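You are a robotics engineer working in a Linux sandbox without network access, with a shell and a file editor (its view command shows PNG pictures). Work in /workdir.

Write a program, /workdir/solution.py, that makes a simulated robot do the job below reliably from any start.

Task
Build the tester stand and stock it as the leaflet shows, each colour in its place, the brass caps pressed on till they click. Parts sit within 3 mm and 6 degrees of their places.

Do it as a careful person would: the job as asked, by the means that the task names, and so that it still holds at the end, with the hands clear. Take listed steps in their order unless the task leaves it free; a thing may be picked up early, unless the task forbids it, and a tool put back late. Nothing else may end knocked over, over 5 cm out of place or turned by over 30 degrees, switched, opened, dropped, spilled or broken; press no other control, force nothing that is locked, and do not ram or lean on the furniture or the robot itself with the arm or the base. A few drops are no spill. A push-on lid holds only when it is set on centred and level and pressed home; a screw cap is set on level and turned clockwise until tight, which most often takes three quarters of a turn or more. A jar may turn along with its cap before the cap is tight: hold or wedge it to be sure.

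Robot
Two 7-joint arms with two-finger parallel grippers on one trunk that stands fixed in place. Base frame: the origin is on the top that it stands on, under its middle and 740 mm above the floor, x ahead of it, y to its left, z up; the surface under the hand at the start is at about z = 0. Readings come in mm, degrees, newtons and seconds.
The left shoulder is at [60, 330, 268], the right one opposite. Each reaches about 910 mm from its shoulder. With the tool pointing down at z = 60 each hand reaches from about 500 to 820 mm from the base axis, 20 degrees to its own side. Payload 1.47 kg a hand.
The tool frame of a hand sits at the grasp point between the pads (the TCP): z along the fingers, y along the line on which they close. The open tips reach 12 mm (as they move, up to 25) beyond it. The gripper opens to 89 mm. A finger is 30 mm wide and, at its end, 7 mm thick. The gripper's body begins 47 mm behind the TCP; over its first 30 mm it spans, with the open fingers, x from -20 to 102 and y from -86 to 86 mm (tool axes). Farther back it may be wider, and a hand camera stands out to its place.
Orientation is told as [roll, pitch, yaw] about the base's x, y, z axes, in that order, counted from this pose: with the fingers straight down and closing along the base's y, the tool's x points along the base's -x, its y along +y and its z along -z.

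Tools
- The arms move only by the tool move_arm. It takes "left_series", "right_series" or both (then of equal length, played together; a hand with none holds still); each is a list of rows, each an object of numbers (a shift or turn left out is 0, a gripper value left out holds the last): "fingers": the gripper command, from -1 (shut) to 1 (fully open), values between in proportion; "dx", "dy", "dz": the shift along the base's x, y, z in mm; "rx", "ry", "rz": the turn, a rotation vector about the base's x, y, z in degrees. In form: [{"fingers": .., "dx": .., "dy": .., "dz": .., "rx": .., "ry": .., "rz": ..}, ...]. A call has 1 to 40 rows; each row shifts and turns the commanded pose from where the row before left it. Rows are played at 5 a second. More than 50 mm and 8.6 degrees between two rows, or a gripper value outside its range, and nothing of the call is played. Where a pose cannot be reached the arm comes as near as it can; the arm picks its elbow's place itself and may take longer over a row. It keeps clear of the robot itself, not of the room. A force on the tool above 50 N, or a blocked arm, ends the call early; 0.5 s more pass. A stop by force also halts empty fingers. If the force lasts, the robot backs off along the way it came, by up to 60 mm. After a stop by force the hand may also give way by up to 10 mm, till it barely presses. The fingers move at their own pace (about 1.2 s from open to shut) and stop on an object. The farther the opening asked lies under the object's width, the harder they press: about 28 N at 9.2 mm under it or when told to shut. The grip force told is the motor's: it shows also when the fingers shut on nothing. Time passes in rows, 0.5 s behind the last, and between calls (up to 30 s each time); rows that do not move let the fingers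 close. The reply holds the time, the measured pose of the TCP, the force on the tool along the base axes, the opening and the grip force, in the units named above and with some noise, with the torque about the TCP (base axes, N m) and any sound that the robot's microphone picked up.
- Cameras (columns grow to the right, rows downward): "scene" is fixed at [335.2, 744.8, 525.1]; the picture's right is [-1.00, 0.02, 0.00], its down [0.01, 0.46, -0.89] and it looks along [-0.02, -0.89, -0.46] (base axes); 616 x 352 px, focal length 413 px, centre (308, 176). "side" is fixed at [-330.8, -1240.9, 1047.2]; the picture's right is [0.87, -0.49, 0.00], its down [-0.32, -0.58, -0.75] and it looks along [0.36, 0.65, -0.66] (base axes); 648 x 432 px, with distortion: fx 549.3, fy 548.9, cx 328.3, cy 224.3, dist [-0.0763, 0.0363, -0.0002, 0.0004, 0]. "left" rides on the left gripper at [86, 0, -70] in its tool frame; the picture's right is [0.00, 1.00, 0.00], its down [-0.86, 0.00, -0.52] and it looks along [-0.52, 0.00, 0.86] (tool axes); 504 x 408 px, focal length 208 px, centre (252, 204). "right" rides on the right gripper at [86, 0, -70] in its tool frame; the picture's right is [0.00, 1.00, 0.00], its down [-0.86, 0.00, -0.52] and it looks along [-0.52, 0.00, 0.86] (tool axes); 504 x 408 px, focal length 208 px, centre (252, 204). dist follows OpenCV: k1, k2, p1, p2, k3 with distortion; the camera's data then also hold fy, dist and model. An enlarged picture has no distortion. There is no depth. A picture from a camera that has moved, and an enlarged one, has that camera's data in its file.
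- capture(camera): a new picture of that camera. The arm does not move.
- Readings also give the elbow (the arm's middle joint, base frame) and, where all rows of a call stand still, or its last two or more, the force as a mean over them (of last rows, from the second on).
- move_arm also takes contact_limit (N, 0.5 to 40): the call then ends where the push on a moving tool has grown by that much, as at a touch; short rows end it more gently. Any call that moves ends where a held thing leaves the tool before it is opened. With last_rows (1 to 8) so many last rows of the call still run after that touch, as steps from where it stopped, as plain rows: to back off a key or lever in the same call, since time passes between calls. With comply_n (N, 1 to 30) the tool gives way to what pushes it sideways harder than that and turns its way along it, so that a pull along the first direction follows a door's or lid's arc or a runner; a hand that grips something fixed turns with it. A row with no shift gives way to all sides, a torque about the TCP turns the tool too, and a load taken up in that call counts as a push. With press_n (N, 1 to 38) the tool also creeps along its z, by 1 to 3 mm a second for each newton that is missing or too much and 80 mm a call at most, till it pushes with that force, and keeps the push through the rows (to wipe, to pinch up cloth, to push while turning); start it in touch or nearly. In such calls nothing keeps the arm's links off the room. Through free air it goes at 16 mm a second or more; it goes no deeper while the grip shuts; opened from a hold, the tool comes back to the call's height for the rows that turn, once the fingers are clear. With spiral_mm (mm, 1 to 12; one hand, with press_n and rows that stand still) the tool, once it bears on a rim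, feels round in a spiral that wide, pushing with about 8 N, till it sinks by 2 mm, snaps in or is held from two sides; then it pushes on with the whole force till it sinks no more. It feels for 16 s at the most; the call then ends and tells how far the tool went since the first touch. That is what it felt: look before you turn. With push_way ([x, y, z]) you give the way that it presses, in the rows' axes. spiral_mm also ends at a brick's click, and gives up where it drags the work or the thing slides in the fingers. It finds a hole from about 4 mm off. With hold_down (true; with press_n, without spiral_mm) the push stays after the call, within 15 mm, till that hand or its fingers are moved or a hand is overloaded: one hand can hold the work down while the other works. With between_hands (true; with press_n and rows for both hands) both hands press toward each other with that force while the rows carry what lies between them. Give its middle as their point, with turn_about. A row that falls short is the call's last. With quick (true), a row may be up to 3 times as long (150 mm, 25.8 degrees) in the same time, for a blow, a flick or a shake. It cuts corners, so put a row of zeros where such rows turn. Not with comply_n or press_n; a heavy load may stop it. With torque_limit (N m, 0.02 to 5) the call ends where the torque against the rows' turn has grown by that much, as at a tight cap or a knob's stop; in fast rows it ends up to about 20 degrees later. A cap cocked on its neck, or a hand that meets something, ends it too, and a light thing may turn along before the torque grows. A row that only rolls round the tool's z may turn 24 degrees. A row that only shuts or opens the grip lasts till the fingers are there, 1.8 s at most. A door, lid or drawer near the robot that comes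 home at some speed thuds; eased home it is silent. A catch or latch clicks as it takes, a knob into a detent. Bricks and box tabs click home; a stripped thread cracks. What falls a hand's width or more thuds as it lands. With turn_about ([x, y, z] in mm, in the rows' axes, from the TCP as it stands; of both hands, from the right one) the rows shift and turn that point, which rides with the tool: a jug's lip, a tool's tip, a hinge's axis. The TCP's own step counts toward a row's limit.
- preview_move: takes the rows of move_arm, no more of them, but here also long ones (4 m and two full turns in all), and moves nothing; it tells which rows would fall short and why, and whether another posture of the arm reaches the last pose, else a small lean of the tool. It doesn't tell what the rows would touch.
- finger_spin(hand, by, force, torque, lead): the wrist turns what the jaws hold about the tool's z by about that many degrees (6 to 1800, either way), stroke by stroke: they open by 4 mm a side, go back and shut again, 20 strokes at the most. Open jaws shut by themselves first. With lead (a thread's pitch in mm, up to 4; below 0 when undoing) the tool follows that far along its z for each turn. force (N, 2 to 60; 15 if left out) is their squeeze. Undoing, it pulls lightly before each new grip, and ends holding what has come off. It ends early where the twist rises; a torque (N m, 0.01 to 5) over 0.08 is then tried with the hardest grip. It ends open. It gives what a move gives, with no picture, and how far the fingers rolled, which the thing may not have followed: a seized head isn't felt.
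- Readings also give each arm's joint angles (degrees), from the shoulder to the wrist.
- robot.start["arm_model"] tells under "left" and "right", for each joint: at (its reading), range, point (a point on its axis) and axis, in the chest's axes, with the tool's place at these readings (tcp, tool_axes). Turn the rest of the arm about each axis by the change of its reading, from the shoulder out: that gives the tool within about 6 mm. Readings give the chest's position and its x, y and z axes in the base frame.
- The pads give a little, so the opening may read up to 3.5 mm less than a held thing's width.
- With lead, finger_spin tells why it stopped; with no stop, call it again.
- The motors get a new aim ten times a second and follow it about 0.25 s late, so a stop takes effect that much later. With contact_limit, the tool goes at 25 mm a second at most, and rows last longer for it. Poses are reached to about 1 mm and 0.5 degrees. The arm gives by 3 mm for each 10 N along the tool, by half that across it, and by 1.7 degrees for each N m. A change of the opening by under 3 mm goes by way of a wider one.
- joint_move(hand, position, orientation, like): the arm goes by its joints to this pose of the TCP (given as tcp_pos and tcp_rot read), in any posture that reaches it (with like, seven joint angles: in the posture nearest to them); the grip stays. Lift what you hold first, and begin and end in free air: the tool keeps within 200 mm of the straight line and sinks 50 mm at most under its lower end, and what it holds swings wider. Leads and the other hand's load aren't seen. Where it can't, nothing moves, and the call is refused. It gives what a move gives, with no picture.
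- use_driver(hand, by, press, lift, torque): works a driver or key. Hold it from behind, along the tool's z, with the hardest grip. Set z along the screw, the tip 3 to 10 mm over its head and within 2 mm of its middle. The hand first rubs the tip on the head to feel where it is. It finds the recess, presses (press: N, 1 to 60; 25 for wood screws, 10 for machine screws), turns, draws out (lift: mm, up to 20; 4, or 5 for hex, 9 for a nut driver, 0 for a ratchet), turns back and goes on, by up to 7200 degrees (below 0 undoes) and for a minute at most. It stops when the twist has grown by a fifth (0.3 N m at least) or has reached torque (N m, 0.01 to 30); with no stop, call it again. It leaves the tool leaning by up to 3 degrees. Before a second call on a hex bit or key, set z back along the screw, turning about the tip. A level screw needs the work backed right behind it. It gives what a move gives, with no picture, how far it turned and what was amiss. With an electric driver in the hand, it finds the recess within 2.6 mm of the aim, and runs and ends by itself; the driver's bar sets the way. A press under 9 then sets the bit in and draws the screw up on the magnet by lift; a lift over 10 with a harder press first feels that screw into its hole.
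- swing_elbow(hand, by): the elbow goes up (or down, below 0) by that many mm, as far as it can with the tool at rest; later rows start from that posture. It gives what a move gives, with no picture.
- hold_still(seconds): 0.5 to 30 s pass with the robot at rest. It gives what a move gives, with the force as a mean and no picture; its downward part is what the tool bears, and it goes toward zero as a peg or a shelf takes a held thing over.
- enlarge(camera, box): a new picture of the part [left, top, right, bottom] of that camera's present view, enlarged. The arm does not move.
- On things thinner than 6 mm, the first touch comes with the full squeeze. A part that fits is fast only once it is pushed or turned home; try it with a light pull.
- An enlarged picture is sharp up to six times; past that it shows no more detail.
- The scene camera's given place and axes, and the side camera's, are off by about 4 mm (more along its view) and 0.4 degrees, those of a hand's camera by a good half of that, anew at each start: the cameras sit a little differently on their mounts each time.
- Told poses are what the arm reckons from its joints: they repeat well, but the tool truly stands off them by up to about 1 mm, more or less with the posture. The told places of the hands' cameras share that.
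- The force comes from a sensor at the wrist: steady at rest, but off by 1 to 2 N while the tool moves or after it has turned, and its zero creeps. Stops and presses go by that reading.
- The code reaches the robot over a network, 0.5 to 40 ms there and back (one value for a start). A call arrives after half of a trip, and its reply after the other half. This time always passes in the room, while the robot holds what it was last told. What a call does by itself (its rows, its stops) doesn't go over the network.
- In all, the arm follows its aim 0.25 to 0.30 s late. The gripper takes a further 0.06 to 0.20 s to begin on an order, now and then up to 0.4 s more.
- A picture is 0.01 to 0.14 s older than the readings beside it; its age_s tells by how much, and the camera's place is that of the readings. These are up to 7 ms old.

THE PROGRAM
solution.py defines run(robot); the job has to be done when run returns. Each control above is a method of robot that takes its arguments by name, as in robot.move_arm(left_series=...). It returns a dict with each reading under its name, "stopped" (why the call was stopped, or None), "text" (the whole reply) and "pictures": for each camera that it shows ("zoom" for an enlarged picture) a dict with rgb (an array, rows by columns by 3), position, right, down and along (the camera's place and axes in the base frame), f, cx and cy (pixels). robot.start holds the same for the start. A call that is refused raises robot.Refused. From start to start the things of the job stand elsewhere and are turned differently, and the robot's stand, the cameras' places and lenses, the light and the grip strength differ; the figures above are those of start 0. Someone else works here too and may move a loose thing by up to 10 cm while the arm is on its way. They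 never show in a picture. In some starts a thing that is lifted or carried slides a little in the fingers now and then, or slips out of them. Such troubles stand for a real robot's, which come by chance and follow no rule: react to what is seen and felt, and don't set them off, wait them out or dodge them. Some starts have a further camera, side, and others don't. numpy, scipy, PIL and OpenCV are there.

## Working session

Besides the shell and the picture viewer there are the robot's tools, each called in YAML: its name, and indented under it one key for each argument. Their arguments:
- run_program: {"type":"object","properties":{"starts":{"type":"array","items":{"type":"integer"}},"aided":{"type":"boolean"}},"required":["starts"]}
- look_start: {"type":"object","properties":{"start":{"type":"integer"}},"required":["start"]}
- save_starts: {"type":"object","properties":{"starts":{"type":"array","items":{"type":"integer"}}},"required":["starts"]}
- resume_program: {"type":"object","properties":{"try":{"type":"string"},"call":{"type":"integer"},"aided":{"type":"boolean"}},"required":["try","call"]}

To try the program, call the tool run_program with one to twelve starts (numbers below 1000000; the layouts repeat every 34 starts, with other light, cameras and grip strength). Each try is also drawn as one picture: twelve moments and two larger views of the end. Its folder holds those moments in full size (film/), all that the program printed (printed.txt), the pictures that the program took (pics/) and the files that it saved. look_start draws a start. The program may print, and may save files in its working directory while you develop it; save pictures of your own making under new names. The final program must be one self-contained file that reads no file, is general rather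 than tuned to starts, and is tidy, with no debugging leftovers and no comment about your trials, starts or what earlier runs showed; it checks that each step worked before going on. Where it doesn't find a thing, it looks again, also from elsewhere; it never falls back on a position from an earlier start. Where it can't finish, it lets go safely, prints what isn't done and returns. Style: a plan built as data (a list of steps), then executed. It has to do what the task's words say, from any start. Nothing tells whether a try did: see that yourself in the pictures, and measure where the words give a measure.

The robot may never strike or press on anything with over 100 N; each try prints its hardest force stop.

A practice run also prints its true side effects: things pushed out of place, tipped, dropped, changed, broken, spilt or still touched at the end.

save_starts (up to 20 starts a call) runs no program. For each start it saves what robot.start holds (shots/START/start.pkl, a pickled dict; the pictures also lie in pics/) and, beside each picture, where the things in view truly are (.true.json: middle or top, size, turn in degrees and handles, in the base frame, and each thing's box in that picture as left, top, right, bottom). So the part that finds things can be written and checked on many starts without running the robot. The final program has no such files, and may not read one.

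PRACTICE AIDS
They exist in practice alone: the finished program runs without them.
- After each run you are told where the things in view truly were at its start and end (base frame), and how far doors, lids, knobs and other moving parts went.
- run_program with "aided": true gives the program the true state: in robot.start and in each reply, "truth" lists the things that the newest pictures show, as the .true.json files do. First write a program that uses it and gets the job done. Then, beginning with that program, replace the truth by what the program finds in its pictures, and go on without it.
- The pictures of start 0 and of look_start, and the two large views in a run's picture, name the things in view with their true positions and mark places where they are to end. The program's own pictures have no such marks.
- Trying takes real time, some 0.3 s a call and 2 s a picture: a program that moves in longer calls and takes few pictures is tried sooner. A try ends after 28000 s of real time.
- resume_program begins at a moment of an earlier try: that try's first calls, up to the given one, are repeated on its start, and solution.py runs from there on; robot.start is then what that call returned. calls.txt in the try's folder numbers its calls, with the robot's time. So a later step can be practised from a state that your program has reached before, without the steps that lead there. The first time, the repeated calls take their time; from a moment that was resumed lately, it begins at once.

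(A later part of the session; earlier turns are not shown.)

View /workdir/m.png

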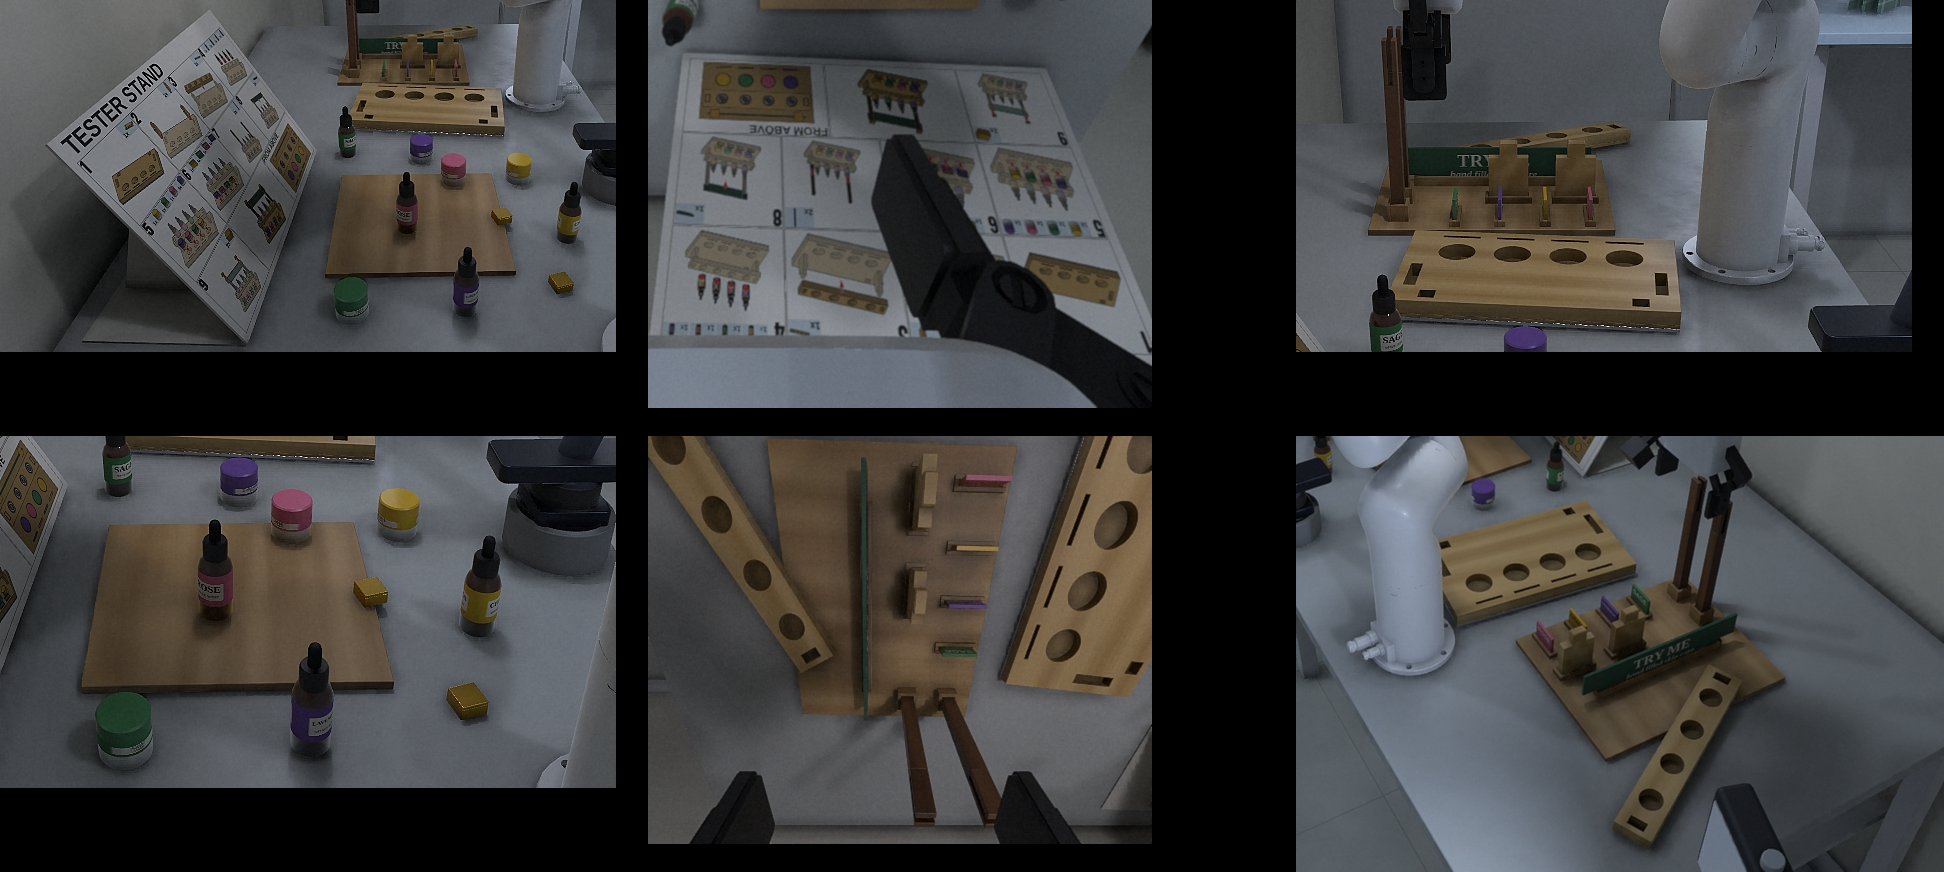

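View /workdir/runs/002_start0/film.png

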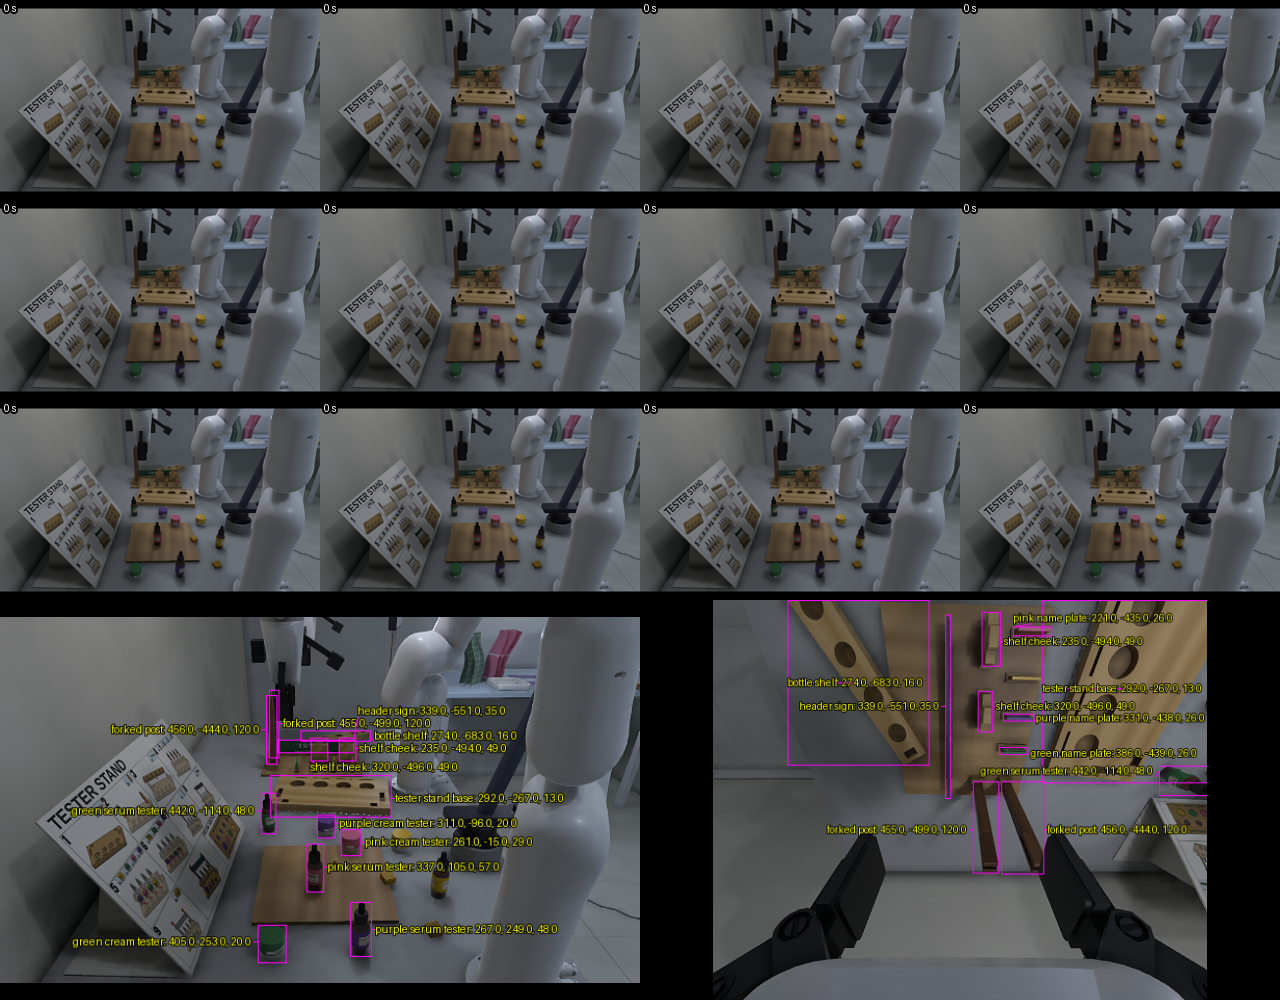

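```bash
cd /workdir; cat > solution.py <<'EOF'
import numpy as np, cv2, os, sys, time
def run(robot):
    print(os.getcwd(), os.listdir('.'), os.path.exists('/workdir/shots'), sys.version, os.cpu_count())
    print([a for a in dir(robot) if not a.startswith('_')])
    t=time.time()
    r = robot.move_arm(left_series=[{"dx":-2,"dy":38,"dz":0,"ry":-4}]*5)
    print(r["text"], list(r["pictures"]), time.time()-t)
    print({k:v for k,v in r.items() if k not in('pictures','text','truth')})
    r = robot.capture(camera="left")
    print(r["text"], list(r["pictures"]), time.time()-t)
    print({k:v for k,v in r.items() if k not in('pictures','text','truth')})
    for j in range(3):
        for i in range(3):
            x=110+i*95; y=70+j*75
            r = robot.enlarge(camera="left", box=[x,y,x+105,y+85])
            print(time.time()-t)
EOF
```

```text
(no output)
```

run_program:
  starts: [0]

```text
start 0: the program ran to its end; ended at 2 s after 11 calls; force stops 0; side effects: none; picture: runs/003_start0/film.png
truly, at the start (base frame, mm): tester stand base middle [292.0, -267.0, 13.0], turned -7.0 degrees; shelf cheek middle [235.0, -494.0, 49.0], turned -91.0 degrees; forked post middle [455.0, -499.0, 120.0], turned -91.0 degrees; shelf cheek middle [320.0, -496.0, 49.0], turned -91.0 degrees; forked post middle [456.0, -444.0, 120.0], turned -91.0 degrees; bottle shelf middle [274.0, -683.0, 16.0], turned 28.0 degrees; header sign middle [339.0, -551.0, 35.0], turned -1.0 degrees; purple serum tester middle [267.0, 249.0, 48.0], turned 44.0 degrees; purple cream tester middle [311.0, -96.0, 20.0], turned 43.0 degrees; purple name plate middle [331.0, -438.0, 26.0], turned -91.0 degrees; pink serum tester middle [337.0, 105.0, 57.0], turned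 -32.0 degrees; pink cream tester middle [261.0, -15.0, 29.0], turned -43.0 degrees; pink name plate middle [221.0, -435.0, 26.0], turned -91.0 degrees; green serum tester middle [442.0, -114.0, 48.0], turned 42.0 degrees; green cream tester middle [405.0, 253.0, 20.0], turned 35.0 degrees; green name plate middle [386.0, -439.0, 26.0], turned -91.0 degrees
truly, at the end (base frame, mm): tester stand base middle [292.0, -267.0, 13.0], turned -7.0 degrees; shelf cheek middle [235.0, -494.0, 49.0], turned -91.0 degrees; forked post middle [455.0, -499.0, 120.0], turned -91.0 degrees; shelf cheek middle [320.0, -496.0, 49.0], turned -91.0 degrees; forked post middle [456.0, -444.0, 120.0], turned -91.0 degrees; bottle shelf middle [274.0, -683.0, 16.0], turned 28.0 degrees; header sign middle [339.0, -551.0, 35.0], turned -1.0 degrees; purple serum tester middle [267.0, 249.0, 48.0], turned 44.0 degrees; purple cream tester middle [311.0, -96.0, 20.0], turned 43.0 degrees; purple name plate middle [331.0, -438.0, 26.0], turned -91.0 degrees; pink serum tester middle [337.0, 105.0, 57.0], turned -32.0 degrees; pink cream tester middle [261.0, -15.0, 29.0], turned -43.0 degrees; pink name plate middle [221.0, -435.0, 26.0], turned -91.0 degrees; green serum tester middle [442.0, -114.0, 48.0], turned 42.0 degrees; green cream tester middle [405.0, 253.0, 20.0], turned 35.0 degrees; green name plate middle [386.0, -439.0, 26.0], turned -91.0 degrees
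/workdir/runs/003_start0 ['.link', 'solution.py', 'printed.txt', 'pics'] True 3.13.15 (main, Aug  5 2026, 12:25:43) [GCC 15.3.0] 2
['Refused', 'start']
t: 1.6
left_tcp_pos: [377.3, 135.4, 307.5]
left_tcp_rot: [-0.2, -20.0, -0.2]
left_force: [-0.2, -0.5, 0.1]
left_ft_torque: [0.08, -0.02, 0.03]
left_width: 88.8
left_grasp_force: 0.1
left_joint angles: [25.0, -34.9, 10.4, 140.4, -5.9, 57.4, -143.3]
left_elbow: [-57.9, 375.3, 538.0]
right_tcp_pos: [358.7, -531.2, 315.4]
right_tcp_rot: [0.0, 0.0, 0.0]
right_force: [0.3, 0.1, 0.0]
right_ft_torque: [-0.01, 0.04, 0.0]
right_width: 88.8
right_grasp_force: 0.1
right_joint angles: [-54.6, -24.4, 16.7, 125.2, 7.0, 78.4, 139.3]
right_elbow: [29.1, -259.9, 555.9]
left joints allow a turn about the tool's z of: [80.0, -350.0]
chest position: [-0.0, -0.0, 267.8]
chest axes: [[1.0, 0.0001, 0.0], [-0.0001, 1.0, 0.0], [0.0, 0.0, 1.0]] [] 0.7895326614379883
{'stopped': None, 't': 1.6, 'left_tcp_pos': [377.3, 135.4, 307.5], 'left_tcp_rot': [-0.2, -20.0, -0.2], 'left_force': [-0.2, -0.5, 0.1], 'left_ft_torque': [0.08, -0.02, 0.03], 'left_width': 88.8, 'left_grasp_force': 0.1, 'left_joint angles': [25.0, -34.9, 10.4, 140.4, -5.9, 57.4, -143.3], 'left_elbow': [-57.9, 375.3, 538.0], 'right_tcp_pos': [358.7, -531.2, 315.4], 'right_tcp_rot': [0.0, 0.0, 0.0], 'right_force': [0.3, 0.1, 0.0], 'right_ft_torque': [-0.01, 0.04, 0.0], 'right_width': 88.8, 'right_grasp_force': 0.1, 'right_joint angles': [-54.6, -24.4, 16.7, 125.2, 7.0, 78.4, 139.3], 'right_elbow': [29.1, -259.9, 555.9], "left joints allow a turn about the tool's z of": [80.0, -350.0], 'chest position': [-0.0, -0.0, 267.8], 'chest axes': [[1.0, 0.0001, 0.0], [-0.0001, 1.0, 0.0], [0.0, 0.0, 1.0]]}
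taken ['left'] 1.1596624851226807
{'stopped': None, 'taken': ''}
1.4325768947601318
1.6748030185699463
1.907496452331543
2.1266422271728516
2.365243673324585
2.5926196575164795
2.814488410949707
3.02705454826355
3.273362636566162
```

```bash
cd /workdir; ls runs/003_start0/pics; cat > mont.py <<'EOF'
import cv2, numpy as np, sys, glob
def mont(fs, cols=3, out='/workdir/m.png', rot=False, gain=1.0, scale=1.0, label=True):
    ims=[cv2.imread(f) if isinstance(f,str) else f for f in fs]
    if rot: ims=[np.ascontiguousarray(i[::-1,::-1]) for i in ims]
    if gain!=1: ims=[np.clip(i*gain,0,255).astype(np.uint8) for i in ims]
    if scale!=1: ims=[cv2.resize(i,None,fx=scale,fy=scale,interpolation=cv2.INTER_AREA if scale<1 else cv2.INTER_CUBIC) for i in ims]
    if label:
        for i,f in zip(ims,fs):
            if isinstance(f,str): cv2.putText(i,f.split('/')[-1][:-4],(3,13),0,0.45,(0,255,255),1)
    H=max(i.shape[0] for i in ims);W=max(i.shape[1] for i in ims)
    ims=[cv2.copyMakeBorder(i,0,H-i.shape[0],0,W-i.shape[1],0) for i in ims]
    while len(ims)%cols: ims.append(np.zeros_like(ims[0]))
    cv2.imwrite(out,np.vstack([np.hstack(ims[i:i+cols]) for i in range(0,len(ims),cols)]))
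if __name__=='__main__':
    import argparse
    a=argparse.ArgumentParser(); a.add_argument('f',nargs='+'); a.add_argument('-c',type=int,default=3); a.add_argument('-r',action='store_true'); a.add_argument('-g',type=float,default=1); a.add_argument('-s',type=float,default=1); a.add_argument('-o',default='/workdir/m.png')
    a=a.parse_args(); mont(a.f,a.c,a.o,a.r,a.g,a.s)
EOF
python3 mont.py -r -g 1.5 $(ls runs/003_start0/pics/*zoom.png | sort -r)
```

```text
000_left.json
000_left.png
000_right.json
000_right.png
000_scene.json
000_scene.png
000_side.json
000_side.png
002_left.json
002_left.png
003_zoom.json
003_zoom.png
004_zoom.json
004_zoom.png
005_zoom.json
005_zoom.png
006_zoom.json
006_zoom.png
007_zoom.json
007_zoom.png
008_zoom.json
008_zoom.png
009_zoom.json
009_zoom.png
010_zoom.json
010_zoom.png
011_zoom.json
011_zoom.png
```

View /workdir/m.png

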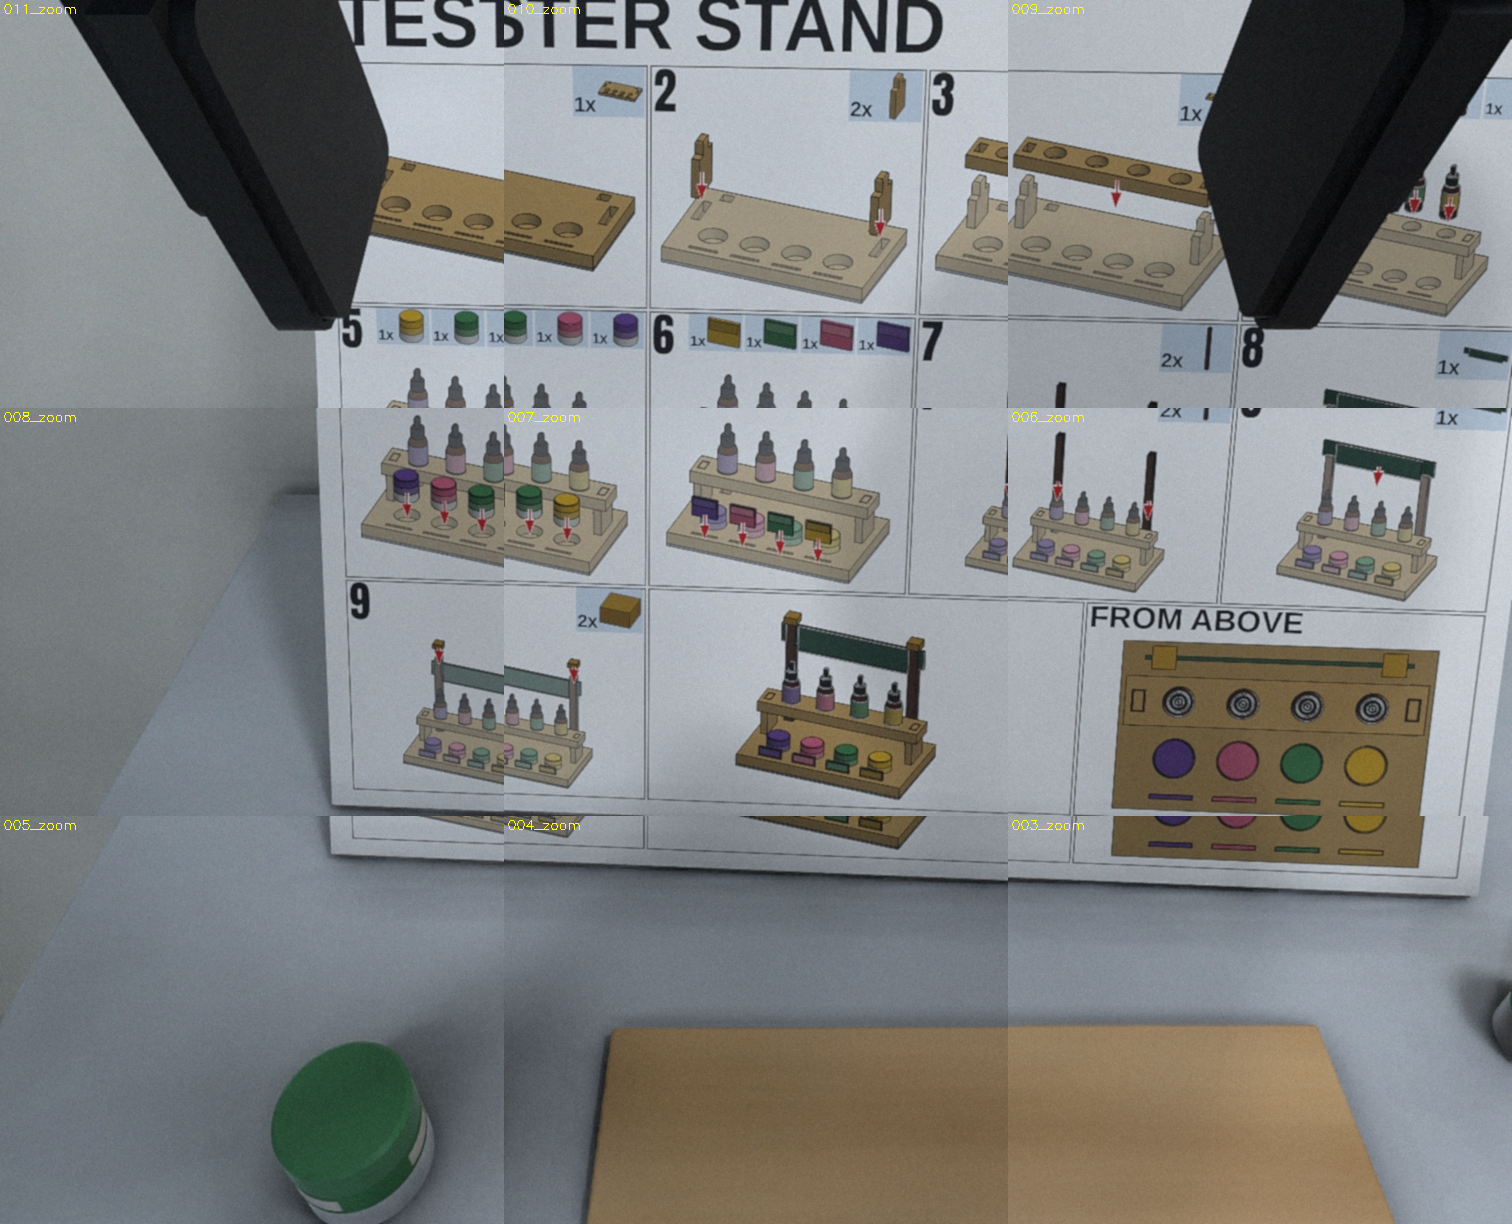

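```bash
cd /workdir; python3 - <<'EOF'
import json,glob,pickle
for s in range(20):
    th={}
    best=[]
    for f in glob.glob(f'shots/{s}/pics/*.true.json'):
        t=json.load(open(f))['things']
        for x in t:
            th[(x['name'],tuple(x['centre']))]=x
    d=pickle.load(open(f'shots/{s}/start.pkl','rb'))
    print('==',s,len(th),list(d['pictures']),d['left_tcp_pos'],d['right_tcp_pos'],d['chest position'], d['arm_model']['left']['point'][0])
    out=[]
    for (n,c),x in sorted(th.items()):
        n=n.replace(' tester','').replace('name plate','pl').replace('shelf cheek','ck').replace('forked post','post').replace('tester stand base','BASE').replace('bottle shelf','SHELF').replace('header ','')
        out.append(f"{n} {int(c[0])},{int(c[1])},{int(c[2])} y{int(x['yaw'])}"+(f" T{x['tilt']}" if x['tilt'] else ''))
    print('; '.join(out))
EOF
```

```text
== 0 16 ['scene', 'right', 'left', 'side'] [387.4, -54.8, 307.6] [358.7, -531.2, 315.4] [-0.0, -0.0, 267.8] [60.0, 330.0, 0.0]
SHELF 274,-683,16 y28 T4; post 455,-499,120 y-91; post 456,-444,120 y-91; green cream 405,253,20 y35; green pl 386,-439,26 y-91; green serum 442,-114,48 y42; sign 339,-551,35 y-1; pink cream 261,-15,29 y-43; pink pl 221,-435,26 y-91; pink serum 337,105,57 y-32; purple cream 311,-96,20 y43; purple pl 331,-438,26 y-91; purple serum 267,249,48 y44; ck 235,-494,49 y-91; ck 320,-496,49 y-91; BASE 292,-267,13 y-7
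== 1 16 ['scene', 'right', 'left', 'side'] [390.5, -29.2, 331.3] [346.3, -507.2, 343.9] [-0.2, -0.0, 268.0] [60.0, 330.0, 0.0]
SHELF 402,-681,16 y14 T5; post 460,-495,120 y-90; post 460,-440,120 y-90; green cream 347,157,29 y-104; green pl 390,-437,26 y-90; green serum 66,-88,48 y1; sign 345,-550,35 y0; pink cream 406,-26,29 y-19; pink pl 225,-437,26 y-90; pink serum 330,288,48 y-73; purple cream 142,-38,20 y125; purple pl 335,-437,26 y-90; purple serum 117,65,48 y-59; ck 240,-495,49 y-90; ck 325,-495,49 y-90; BASE 280,-220,13 y-90
== 2 16 ['scene', 'right', 'left', 'side'] [317.1, 45.7, 376.5] [390.0, -248.7, 301.9] [0.2, 0.2, 268.0] [60.0, 330.0, 0.0]
SHELF 378,-636,10 y-26; post 460,-395,120 y-90; post 460,-340,120 y-90; green cream 429,144,29 y85; green pl 390,-337,26 y-90; green serum 191,90,57 y-29; sign 345,-450,35 y0; pink cream 132,-61,20 y107; pink pl 225,-337,26 y-90; pink serum 234,262,57 y72; purple cream 118,193,20 y-121; purple pl 335,-337,26 y-90; purple serum 211,158,57 y77; ck 240,-395,49 y-90; ck 325,-395,49 y-90; BASE 415,-183,13 y179
== 3 16 ['scene', 'right', 'left', 'side'] [490.3, 86.9, 331.7] [381.8, -332.6, 304.3] [-0.1, -0.2, 268.0] [60.0, 330.0, 0.0]
SHELF 215,-515,19 y-5; post 430,-407,120 y-94; post 434,-352,120 y-94; green cream 243,174,29 y143; green pl 365,-344,26 y-94; green serum 438,-185,48 y104; sign 312,-454,35 y-4; pink cream 377,-111,20 y-4; pink pl 200,-333,26 y-94; pink serum 418,354,15 y-179 T90; purple cream 34,167,20 y-25; purple pl 310,-340,26 y-94; purple serum 155,196,57 y149; ck 211,-392,49 y-94; ck 296,-398,49 y-94; BASE 222,-107,13 y-95
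== 4 16 ['scene', 'right', 'left', 'side'] [372.7, 119.7, 333.0] [427.7, -265.8, 286.6] [0.1, -0.0, 268.1] [60.0, 330.0, 0.0]
SHELF 283,-575,15 y21 T3; post 413,-361,120 y-95; post 418,-306,120 y-95; green cream 196,302,29 y-160; green pl 348,-297,26 y-95; green serum 348,173,57 y92; sign 294,-406,35 y-5; pink cream 270,304,29 y79; pink pl 184,-284,26 y-95; pink serum 334,334,57 y19; purple cream 92,76,20 y-3; purple pl 294,-293,26 y-95; purple serum 274,229,57 y162; ck 194,-343,49 y-95; ck 279,-350,49 y-95; BASE 228,-71,13 y-92
== 5 16 ['scene', 'right', 'left', 'side'] [384.9, 72.5, 304.6] [335.6, -202.5, 367.7] [-0.0, -0.1, 267.9] [60.0, 330.0, 0.0]
SHELF 377,-566,17 y-24 T5; post 460,-395,120 y-90; post 460,-340,120 y-90; green cream 140,75,20 y-162; green pl 390,-337,26 y-90; green serum 561,-168,48 y38; sign 345,-450,35 y0; pink cream 367,95,29 y-115; pink pl 225,-337,26 y-90; pink serum 353,357,48 y72; purple cream 225,415,20 y-7; purple pl 335,-337,26 y-90; purple serum 328,198,57 y125; ck 240,-395,49 y-90; ck 325,-395,49 y-90; BASE 262,-122,13 y-90
== 6 16 ['scene', 'right', 'left', 'side'] [317.2, -44.8, 379.9] [186.4, -710.3, 307.4] [0.0, 0.1, 268.1] [60.0, 330.0, 0.0]
SHELF 367,-616,19 y6; post 460,-495,120 y-90; post 460,-440,120 y-90; green cream 302,29,29 y-22; green pl 390,-437,26 y-90; green serum 416,-166,48 y-36; sign 345,-550,35 y0; pink cream 121,-29,20 y167; pink pl 225,-437,26 y-90; pink serum 98,126,48 y-89; purple cream 137,196,20 y65; purple pl 335,-437,26 y-90; purple serum 233,51,57 y-100; ck 240,-495,49 y-90; ck 325,-495,49 y-90; BASE 274,-233,13 y-93
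== 7 16 ['scene', 'right', 'left', 'side'] [381.9, 87.4, 373.8] [360.5, -152.8, 320.8] [0.0, -0.1, 267.9] [60.0, 330.0, 0.0]
SHELF 382,-543,19 y-165; post 454,-399,120 y-91; post 455,-344,120 y-91; green cream 343,344,20 y110; green pl 385,-339,26 y-91; green serum 424,-18,48 y121; sign 338,-451,35 y-1; pink cream 523,-121,20 y49; pink pl 220,-335,26 y-91; pink serum 378,135,57 y76; purple cream 357,68,29 y9; purple pl 330,-338,26 y-91; purple serum 495,190,39 y-91 T54; ck 234,-394,49 y-91; ck 319,-396,49 y-91; BASE 219,-110,13 y8
== 8 16 ['scene', 'right', 'left', 'side'] [401.1, 489.0, 310.7] [390.3, 31.1, 277.9] [-0.1, 0.1, 267.9] [60.0, 330.0, 0.0]
SHELF 434,-328,10 y-16; post 460,-95,120 y-90; post 460,-40,120 y-90; green cream 237,509,29 y116; green pl 390,-37,26 y-90; green serum 472,678,48 y175; sign 345,-150,35 y0; pink cream 378,519,29 y-105; pink pl 225,-37,26 y-90; pink serum 405,202,48 y-149; purple cream 141,555,20 y37; purple pl 335,-37,26 y-90; purple serum 223,407,57 y136; ck 240,-95,49 y-90; ck 325,-95,49 y-90; BASE 270,184,13 y-93
== 9 16 ['scene', 'right', 'left', 'side'] [354.5, 167.0, 349.6] [360.1, -152.8, 316.3] [-0.0, -0.0, 268.1] [60.0, 330.0, 0.0]
SHELF 311,-556,17 y10 T9; post 460,-395,120 y-90; post 460,-340,120 y-90; green cream 439,20,20 y-129; green pl 390,-337,26 y-90; green serum 317,205,57 y-65; sign 345,-450,35 y0; pink cream 46,88,20 y-21; pink pl 225,-337,26 y-90; pink serum 364,369,15 y-175 T90; purple cream 276,359,20 y49; purple pl 335,-337,26 y-90; purple serum 542,-120,48 y-170; ck 240,-395,49 y-90; ck 325,-395,49 y-90; BASE 276,-108,13 y-90
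== 10 16 ['scene', 'right', 'left', 'side'] [374.3, 116.4, 326.3] [346.4, -182.4, 383.4] [0.0, 0.1, 268.0] [60.0, 330.0, 0.0]
SHELF 441,-578,17 y-144 T4; post 469,-401,120 y-92; post 470,-346,120 y-92; green cream 363,280,29 y-173; green pl 400,-341,26 y-92; green serum 417,-179,48 y24; sign 352,-453,35 y-2; pink cream 434,22,20 y178 T90; pink pl 235,-337,26 y-92; pink serum 406,352,48 y-70; purple cream 209,131,29 y26; purple pl 345,-339,26 y-92; purple serum 146,35,48 y159; ck 249,-395,49 y-92; ck 334,-397,49 y-92; BASE 280,-120,13 y-90
== 11 16 ['scene', 'right', 'left', 'side'] [390.7, 30.6, 302.5] [337.2, -317.0, 378.9] [-0.0, -0.1, 268.0] [60.0, 330.0, 0.0]
SHELF 240,-691,15 y-28 T13; post 456,-439,120 y-89; post 457,-494,120 y-89; green cream 364,140,29 y12; green pl 386,-437,26 y-89; green serum 249,138,57 y-123; sign 343,-551,35 y1; pink cream 154,-131,20 y-139; pink pl 221,-441,26 y-89; pink serum 485,172,43 y-24 T46; purple cream 147,81,20 y-19; purple pl 331,-438,26 y-89; purple serum 396,86,57 y14; ck 237,-498,49 y-89; ck 322,-497,49 y-89; BASE 506,-273,13 y-9
== 12 16 ['scene', 'right', 'left', 'side'] [338.5, 196.9, 342.9] [430.0, -170.1, 303.8] [0.0, 0.1, 267.9] [60.0, 330.0, 0.0]
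SHELF 285,-482,15 y-168 T6; post 460,-295,120 y-90; post 460,-240,120 y-90; green cream 282,461,20 y-45; green pl 390,-237,26 y-90; green serum 538,-19,48 y112; sign 345,-350,35 y0; pink cream 273,177,29 y161; pink pl 225,-237,26 y-90; pink serum 315,279,57 y172; purple cream 208,349,29 y-116; purple pl 335,-237,26 y-90; purple serum 398,466,48 y31; ck 240,-295,49 y-90; ck 325,-295,49 y-90; BASE 237,-28,13 y139
== 13 16 ['scene', 'right', 'left', 'side'] [374.8, 113.4, 361.9] [368.3, -135.0, 383.6] [-0.0, 0.0, 268.0] [60.0, 330.0, 0.0]
SHELF 222,-618,10 y167; post 460,-395,120 y-90; post 460,-340,120 y-90; green cream 131,125,20 y148; green pl 390,-337,26 y-90; green serum 237,199,57 y-26; sign 345,-450,35 y0; pink cream 381,355,20 y-22; pink pl 225,-337,26 y-90; pink serum 360,281,57 y-26; purple cream 271,315,25 y-169 T21; purple pl 335,-337,26 y-90; purple serum 448,-35,48 y-140; ck 240,-395,49 y-90; ck 325,-395,49 y-90; BASE 280,-120,13 y-90
== 14 16 ['scene', 'right', 'left', 'side'] [389.7, 39.6, 312.2] [418.4, -331.9, 294.2] [-0.0, -0.0, 268.1] [60.0, 330.0, 0.0]
SHELF 406,-556,17 y172 T9; post 460,-395,120 y-90; post 460,-340,120 y-90; green cream 249,367,20 y-136; green pl 390,-337,26 y-90; green serum 119,209,48 y-31; sign 345,-450,35 y0; pink cream 333,127,29 y-97; pink pl 225,-337,26 y-90; pink serum 353,252,57 y-122; purple cream 412,175,29 y-117; purple pl 335,-337,26 y-90; purple serum 362,354,48 y-124; ck 240,-395,49 y-90; ck 325,-395,49 y-90; BASE 265,-124,13 y-92
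== 15 16 ['scene', 'right', 'left', 'side'] [378.1, 267.9, 346.4] [434.2, -329.6, 346.3] [0.1, -0.0, 268.0] [60.0, 330.0, 0.0]
SHELF 420,-447,19 y-160 T7; post 460,-295,120 y-90; post 460,-240,120 y-90; green cream 318,226,29 y-124; green pl 390,-237,26 y-90; green serum 425,-31,48 y133; sign 345,-350,35 y0; pink cream 146,274,20 y-89; pink pl 225,-237,26 y-90; pink serum 410,247,57 y117; purple cream 327,355,29 y-110; purple pl 335,-237,26 y-90; purple serum 117,95,48 y15; ck 240,-295,49 y-90; ck 325,-295,49 y-90; BASE 280,-20,13 y-90
== 16 16 ['scene', 'right', 'left', 'side'] [373.4, 118.1, 312.2] [353.9, -167.3, 366.4] [0.0, 0.1, 268.0] [60.0, 330.0, 0.0]
SHELF 288,-453,19 y-178; post 460,-345,120 y-90; post 460,-290,120 y-90; green cream 108,51,20 y-164; green pl 390,-287,26 y-90; green serum 427,-183,48 y148; sign 345,-400,35 y0; pink cream 294,471,20 y12; pink pl 225,-287,26 y-90; pink serum 209,155,57 y-134; purple cream 157,283,20 y36; purple pl 335,-287,26 y-90; purple serum 130,113,48 y-82; ck 240,-345,49 y-90; ck 325,-345,49 y-90; BASE 276,-86,13 y-90
== 17 16 ['scene', 'right', 'left', 'side'] [387.6, 53.4, 313.2] [395.9, -239.8, 281.9] [-0.1, 0.0, 268.0] [60.0, 330.0, 0.0]
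SHELF 416,-553,18 y-161 T7; post 473,-338,120 y-87; post 476,-393,120 y-87; green cream 439,52,25 y157 T21; green pl 403,-338,26 y-87; green serum 127,-2,48 y-5; sign 363,-453,35 y3; pink cream 9,-101,20 y-13; pink pl 238,-346,26 y-87; pink serum 141,140,48 y74; purple cream 433,261,29 y-128; purple pl 348,-341,26 y-87; purple serum 302,10,48 y180; ck 256,-404,49 y-87; ck 341,-399,49 y-87; BASE 433,-158,13 y-177
== 18 16 ['scene', 'right', 'left', 'side'] [379.1, 97.6, 315.9] [382.7, -260.3, 344.9] [0.3, -0.0, 268.1] [60.0, 330.0, 0.0]
SHELF 349,-598,16 y25 T4; post 460,-395,120 y-90; post 460,-340,120 y-90; green cream 439,-38,20 y51; green pl 390,-337,26 y-90; green serum 370,83,57 y167; sign 345,-450,35 y0; pink cream 137,-72,20 y-6; pink pl 225,-337,26 y-90; pink serum 374,243,57 y-56; purple cream 401,147,29 y92; purple pl 335,-337,26 y-90; purple serum 488,-152,48 y77; ck 240,-395,49 y-90; ck 325,-395,49 y-90; BASE 282,-124,13 y-84
== 19 16 ['scene', 'right', 'left', 'side'] [408.7, 216.6, 303.5] [356.0, -162.7, 377.0] [0.0, -0.1, 268.1] [60.0, 330.0, 0.0]
SHELF 427,-464,17 y-10 T8; post 460,-295,120 y-90; post 460,-240,120 y-90; green cream 218,189,29 y-59; green pl 390,-237,26 y-90; green serum 184,446,48 y81; sign 345,-350,35 y0; pink cream 121,-61,20 y67; pink pl 225,-237,26 y-90; pink serum 409,255,57 y-174; purple cream 297,229,29 y-40; purple pl 335,-237,26 y-90; purple serum 102,164,48 y121; ck 240,-295,49 y-90; ck 325,-295,49 y-90; BASE 280,-20,13 y-90
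```

```bash
cd /workdir; python3 mont.py -r -g 1.2 -c 4 -s 0.9 $(for i in 1 2 3 4 5 6 7 8 9 10 11 12 13 14 15 17; do echo shots/$i/pics/000_left.png; done)
```

```text
(no output)
```

View /workdir/m.png

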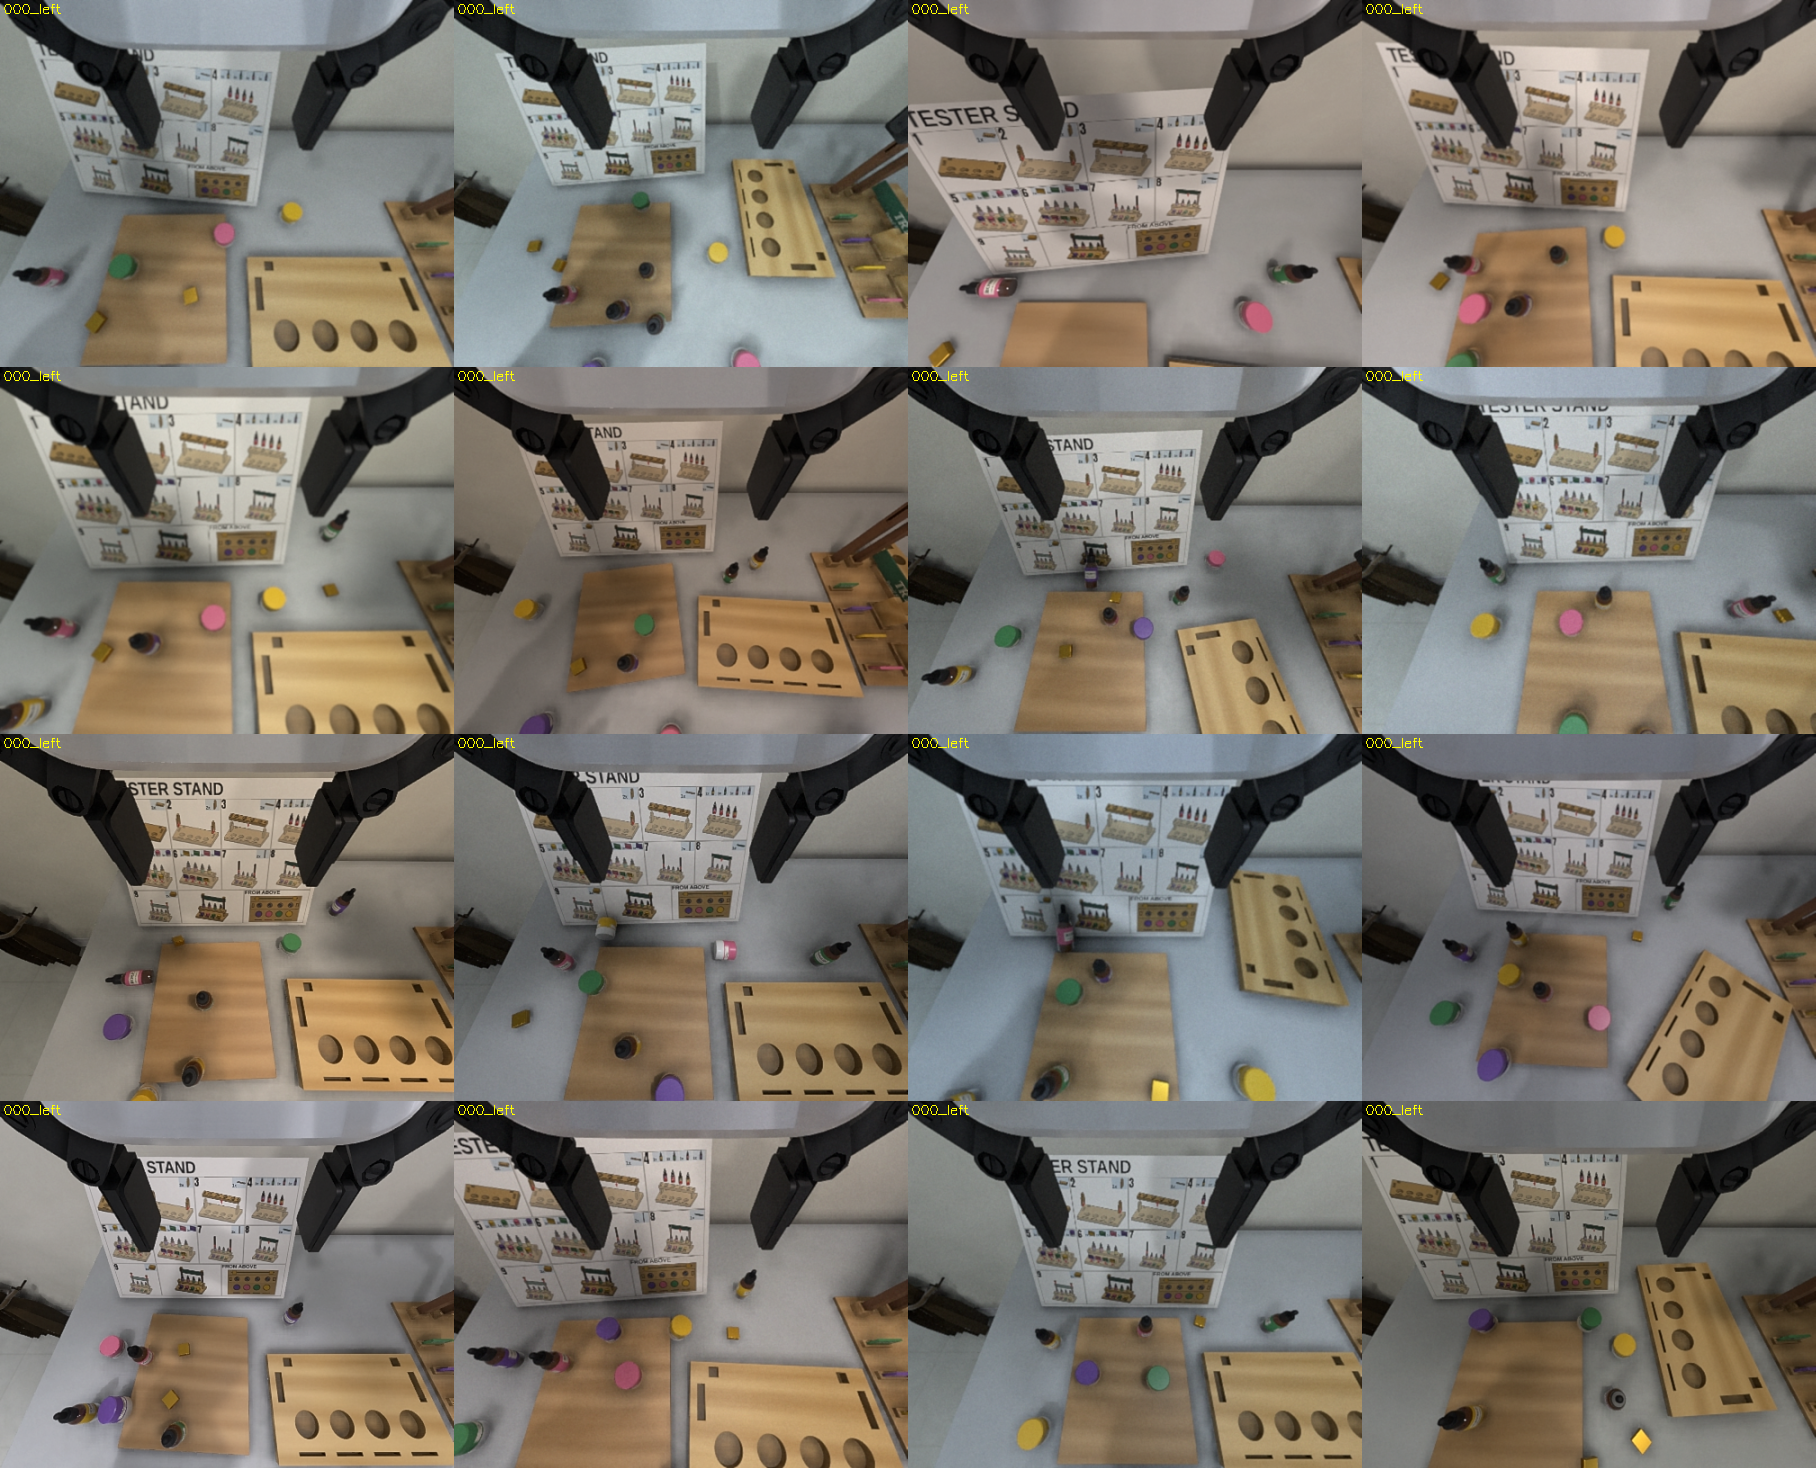

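```bash
mkdir -p /workdir/dev; cd /workdir; cat > dev/ex.py <<'EOF'
import numpy as np, cv2, pickle, json
from scipy.spatial.transform import Rotation as Rot
R0=np.diag([-1.,1,-1])
CAMP=np.array([86.,0,-70]); a=np.arctan2(0.5170,0.8560)
CAMR=np.array([[0,1,0],[-np.cos(a),0,-np.sin(a)],[-np.sin(a),0,np.cos(a)]]).T
def rpy(r): return Rot.from_euler('xyz',r,degrees=True).as_matrix()@R0
def torpy(R): return Rot.from_matrix(R@R0).as_euler('xyz',degrees=True)
def Rz(d): return Rot.from_euler('z',d,degrees=True).as_matrix()
def Ry(d): return Rot.from_euler('y',d,degrees=True).as_matrix()
def Rx(d): return Rot.from_euler('x',d,degrees=True).as_matrix()
class X:
    def __init__(s,robot):
        s.r=robot; s.st=dict(robot.start); s.log=[]
    def pose(s,h): return np.array(s.st[h+'_tcp_pos']), rpy(s.st[h+'_tcp_rot'])
    def up(s,r): s.st.update(r); return r
    def rows(s,h,p,R,step=45,ang=8,fingers=None):
        p0,Ra=s.pose(h)
        d=np.array(p,float)-p0; w=Rot.from_matrix(R@Ra.T).as_rotvec(degrees=True)
        n=int(max(1,np.ceil(np.linalg.norm(d)/step),np.ceil(np.linalg.norm(w)/ang)))
        row=dict(zip(['dx','dy','dz','rx','ry','rz'],map(float,np.r_[d,w]/n)))
        if fingers is not None: row['fingers']=fingers
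        return [dict(row) for _ in range(n)]
    def go(s,h,p,R=None,step=45,ang=8,fingers=None,**kw):
        if R is None: R=s.pose(h)[1]
        rows=s.rows(h,p,R,step,ang,fingers)
        for i in range(0,len(rows),40):
            r=s.up(s.r.move_arm(**{h+'_series':rows[i:i+40]},**kw))
            if r['stopped']: break
        s.rep(h,p)
        return r
    def rep(s,h,p=None):
        r=s.st
        print(h,'t',r['t'],'pos',r[h+'_tcp_pos'],'rot',r[h+'_tcp_rot'],'F',r[h+'_force'],'T',r[h+'_ft_torque'],'w',r[h+'_width'],r[h+'_grasp_force'],'q',r[h+'_joint angles'],'stop',r['stopped'], '' if p is None else 'err %.1f'%np.linalg.norm(np.array(p)-r[h+'_tcp_pos']))
        ex=[l for l in r['text'].split('\n') if not l.startswith(('t:','left_','right_','chest','left joints','right joints'))]
        if ex: print('   >>',ex)
    def mv(s,h,rows,**kw):
        r=s.up(s.r.move_arm(**{h+'_series':rows},**kw)); s.rep(h); return r
    def grip(s,h,w):
        return s.mv(h,[{'fingers':float(np.clip(w/44.4-1,-1,1))}])
    def campose(s,target,dist,yaw,tilt):
        """camera at dist from target, looking along yaw with tilt off the vertical"""
        R=Rz(yaw)@Ry(np.degrees(a)-tilt)@R0
        al=R@CAMR[:,2]
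        c=np.array(target)-dist*al
        return c-R@CAMP,R
    def cap(s,h):
        return s.r.capture(camera=h)['pictures'][h]
    def zoom(s,h,P,k):
        p,R=s.pose(h); q=(R@CAMR).T@(np.array(P)-p-R@CAMP); f=s.r.start['pictures'][h]['f'] if h in s.r.start.get('pictures',{}) else 208.2
        u,v=252+f*q[0]/q[2],204+f*q[1]/q[2]; w,hh=252/k,204/k
        u=np.clip(u,w,504-w); v=np.clip(v,hh,408-hh)
        return s.r.enlarge(camera=h,box=[float(u-w),float(v-hh),float(u+w),float(v+hh)])['pictures']['zoom']
EOF
cat > solution.py <<'EOF'
import sys; sys.path.insert(0,'/workdir/dev')
from ex import *
def run(robot):
    x=X(robot)
    x.go('left',[390,300,330])
    h='right'
    B=np.array([280,-220,26.])
    x.go(h,[346,-300,344])
    for yaw,tilt,d in [(0,0,300),(0,31,300),(60,31,300),(-60,31,300)]:
        x.go(h,*x.campose(B,d,yaw,tilt))
        x.zoom(h,B,1.9)
        for dx,dy in [(45,115),(45,-115),(-50,95),(-50,-95)]:
            x.zoom(h,B+[dx,dy,0],4.5)
    # rack parts seen from the robot's left
    x.go(h,[330,-250,330],Rz(-80)@R0)
    x.go(h,*x.campose([300,-470,40],300,-90,50))
    x.cap(h)
    for P,k in [([240,-495,50],4),([325,-495,50],4),([460,-440,210],4),([460,-440,30],4),([345,-550,35],2),([240,-550,35],5),([225,-437,26],6),([390,-437,26],6)]:
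        x.zoom(h,P,k)
EOF
```

```text
(no output)
```

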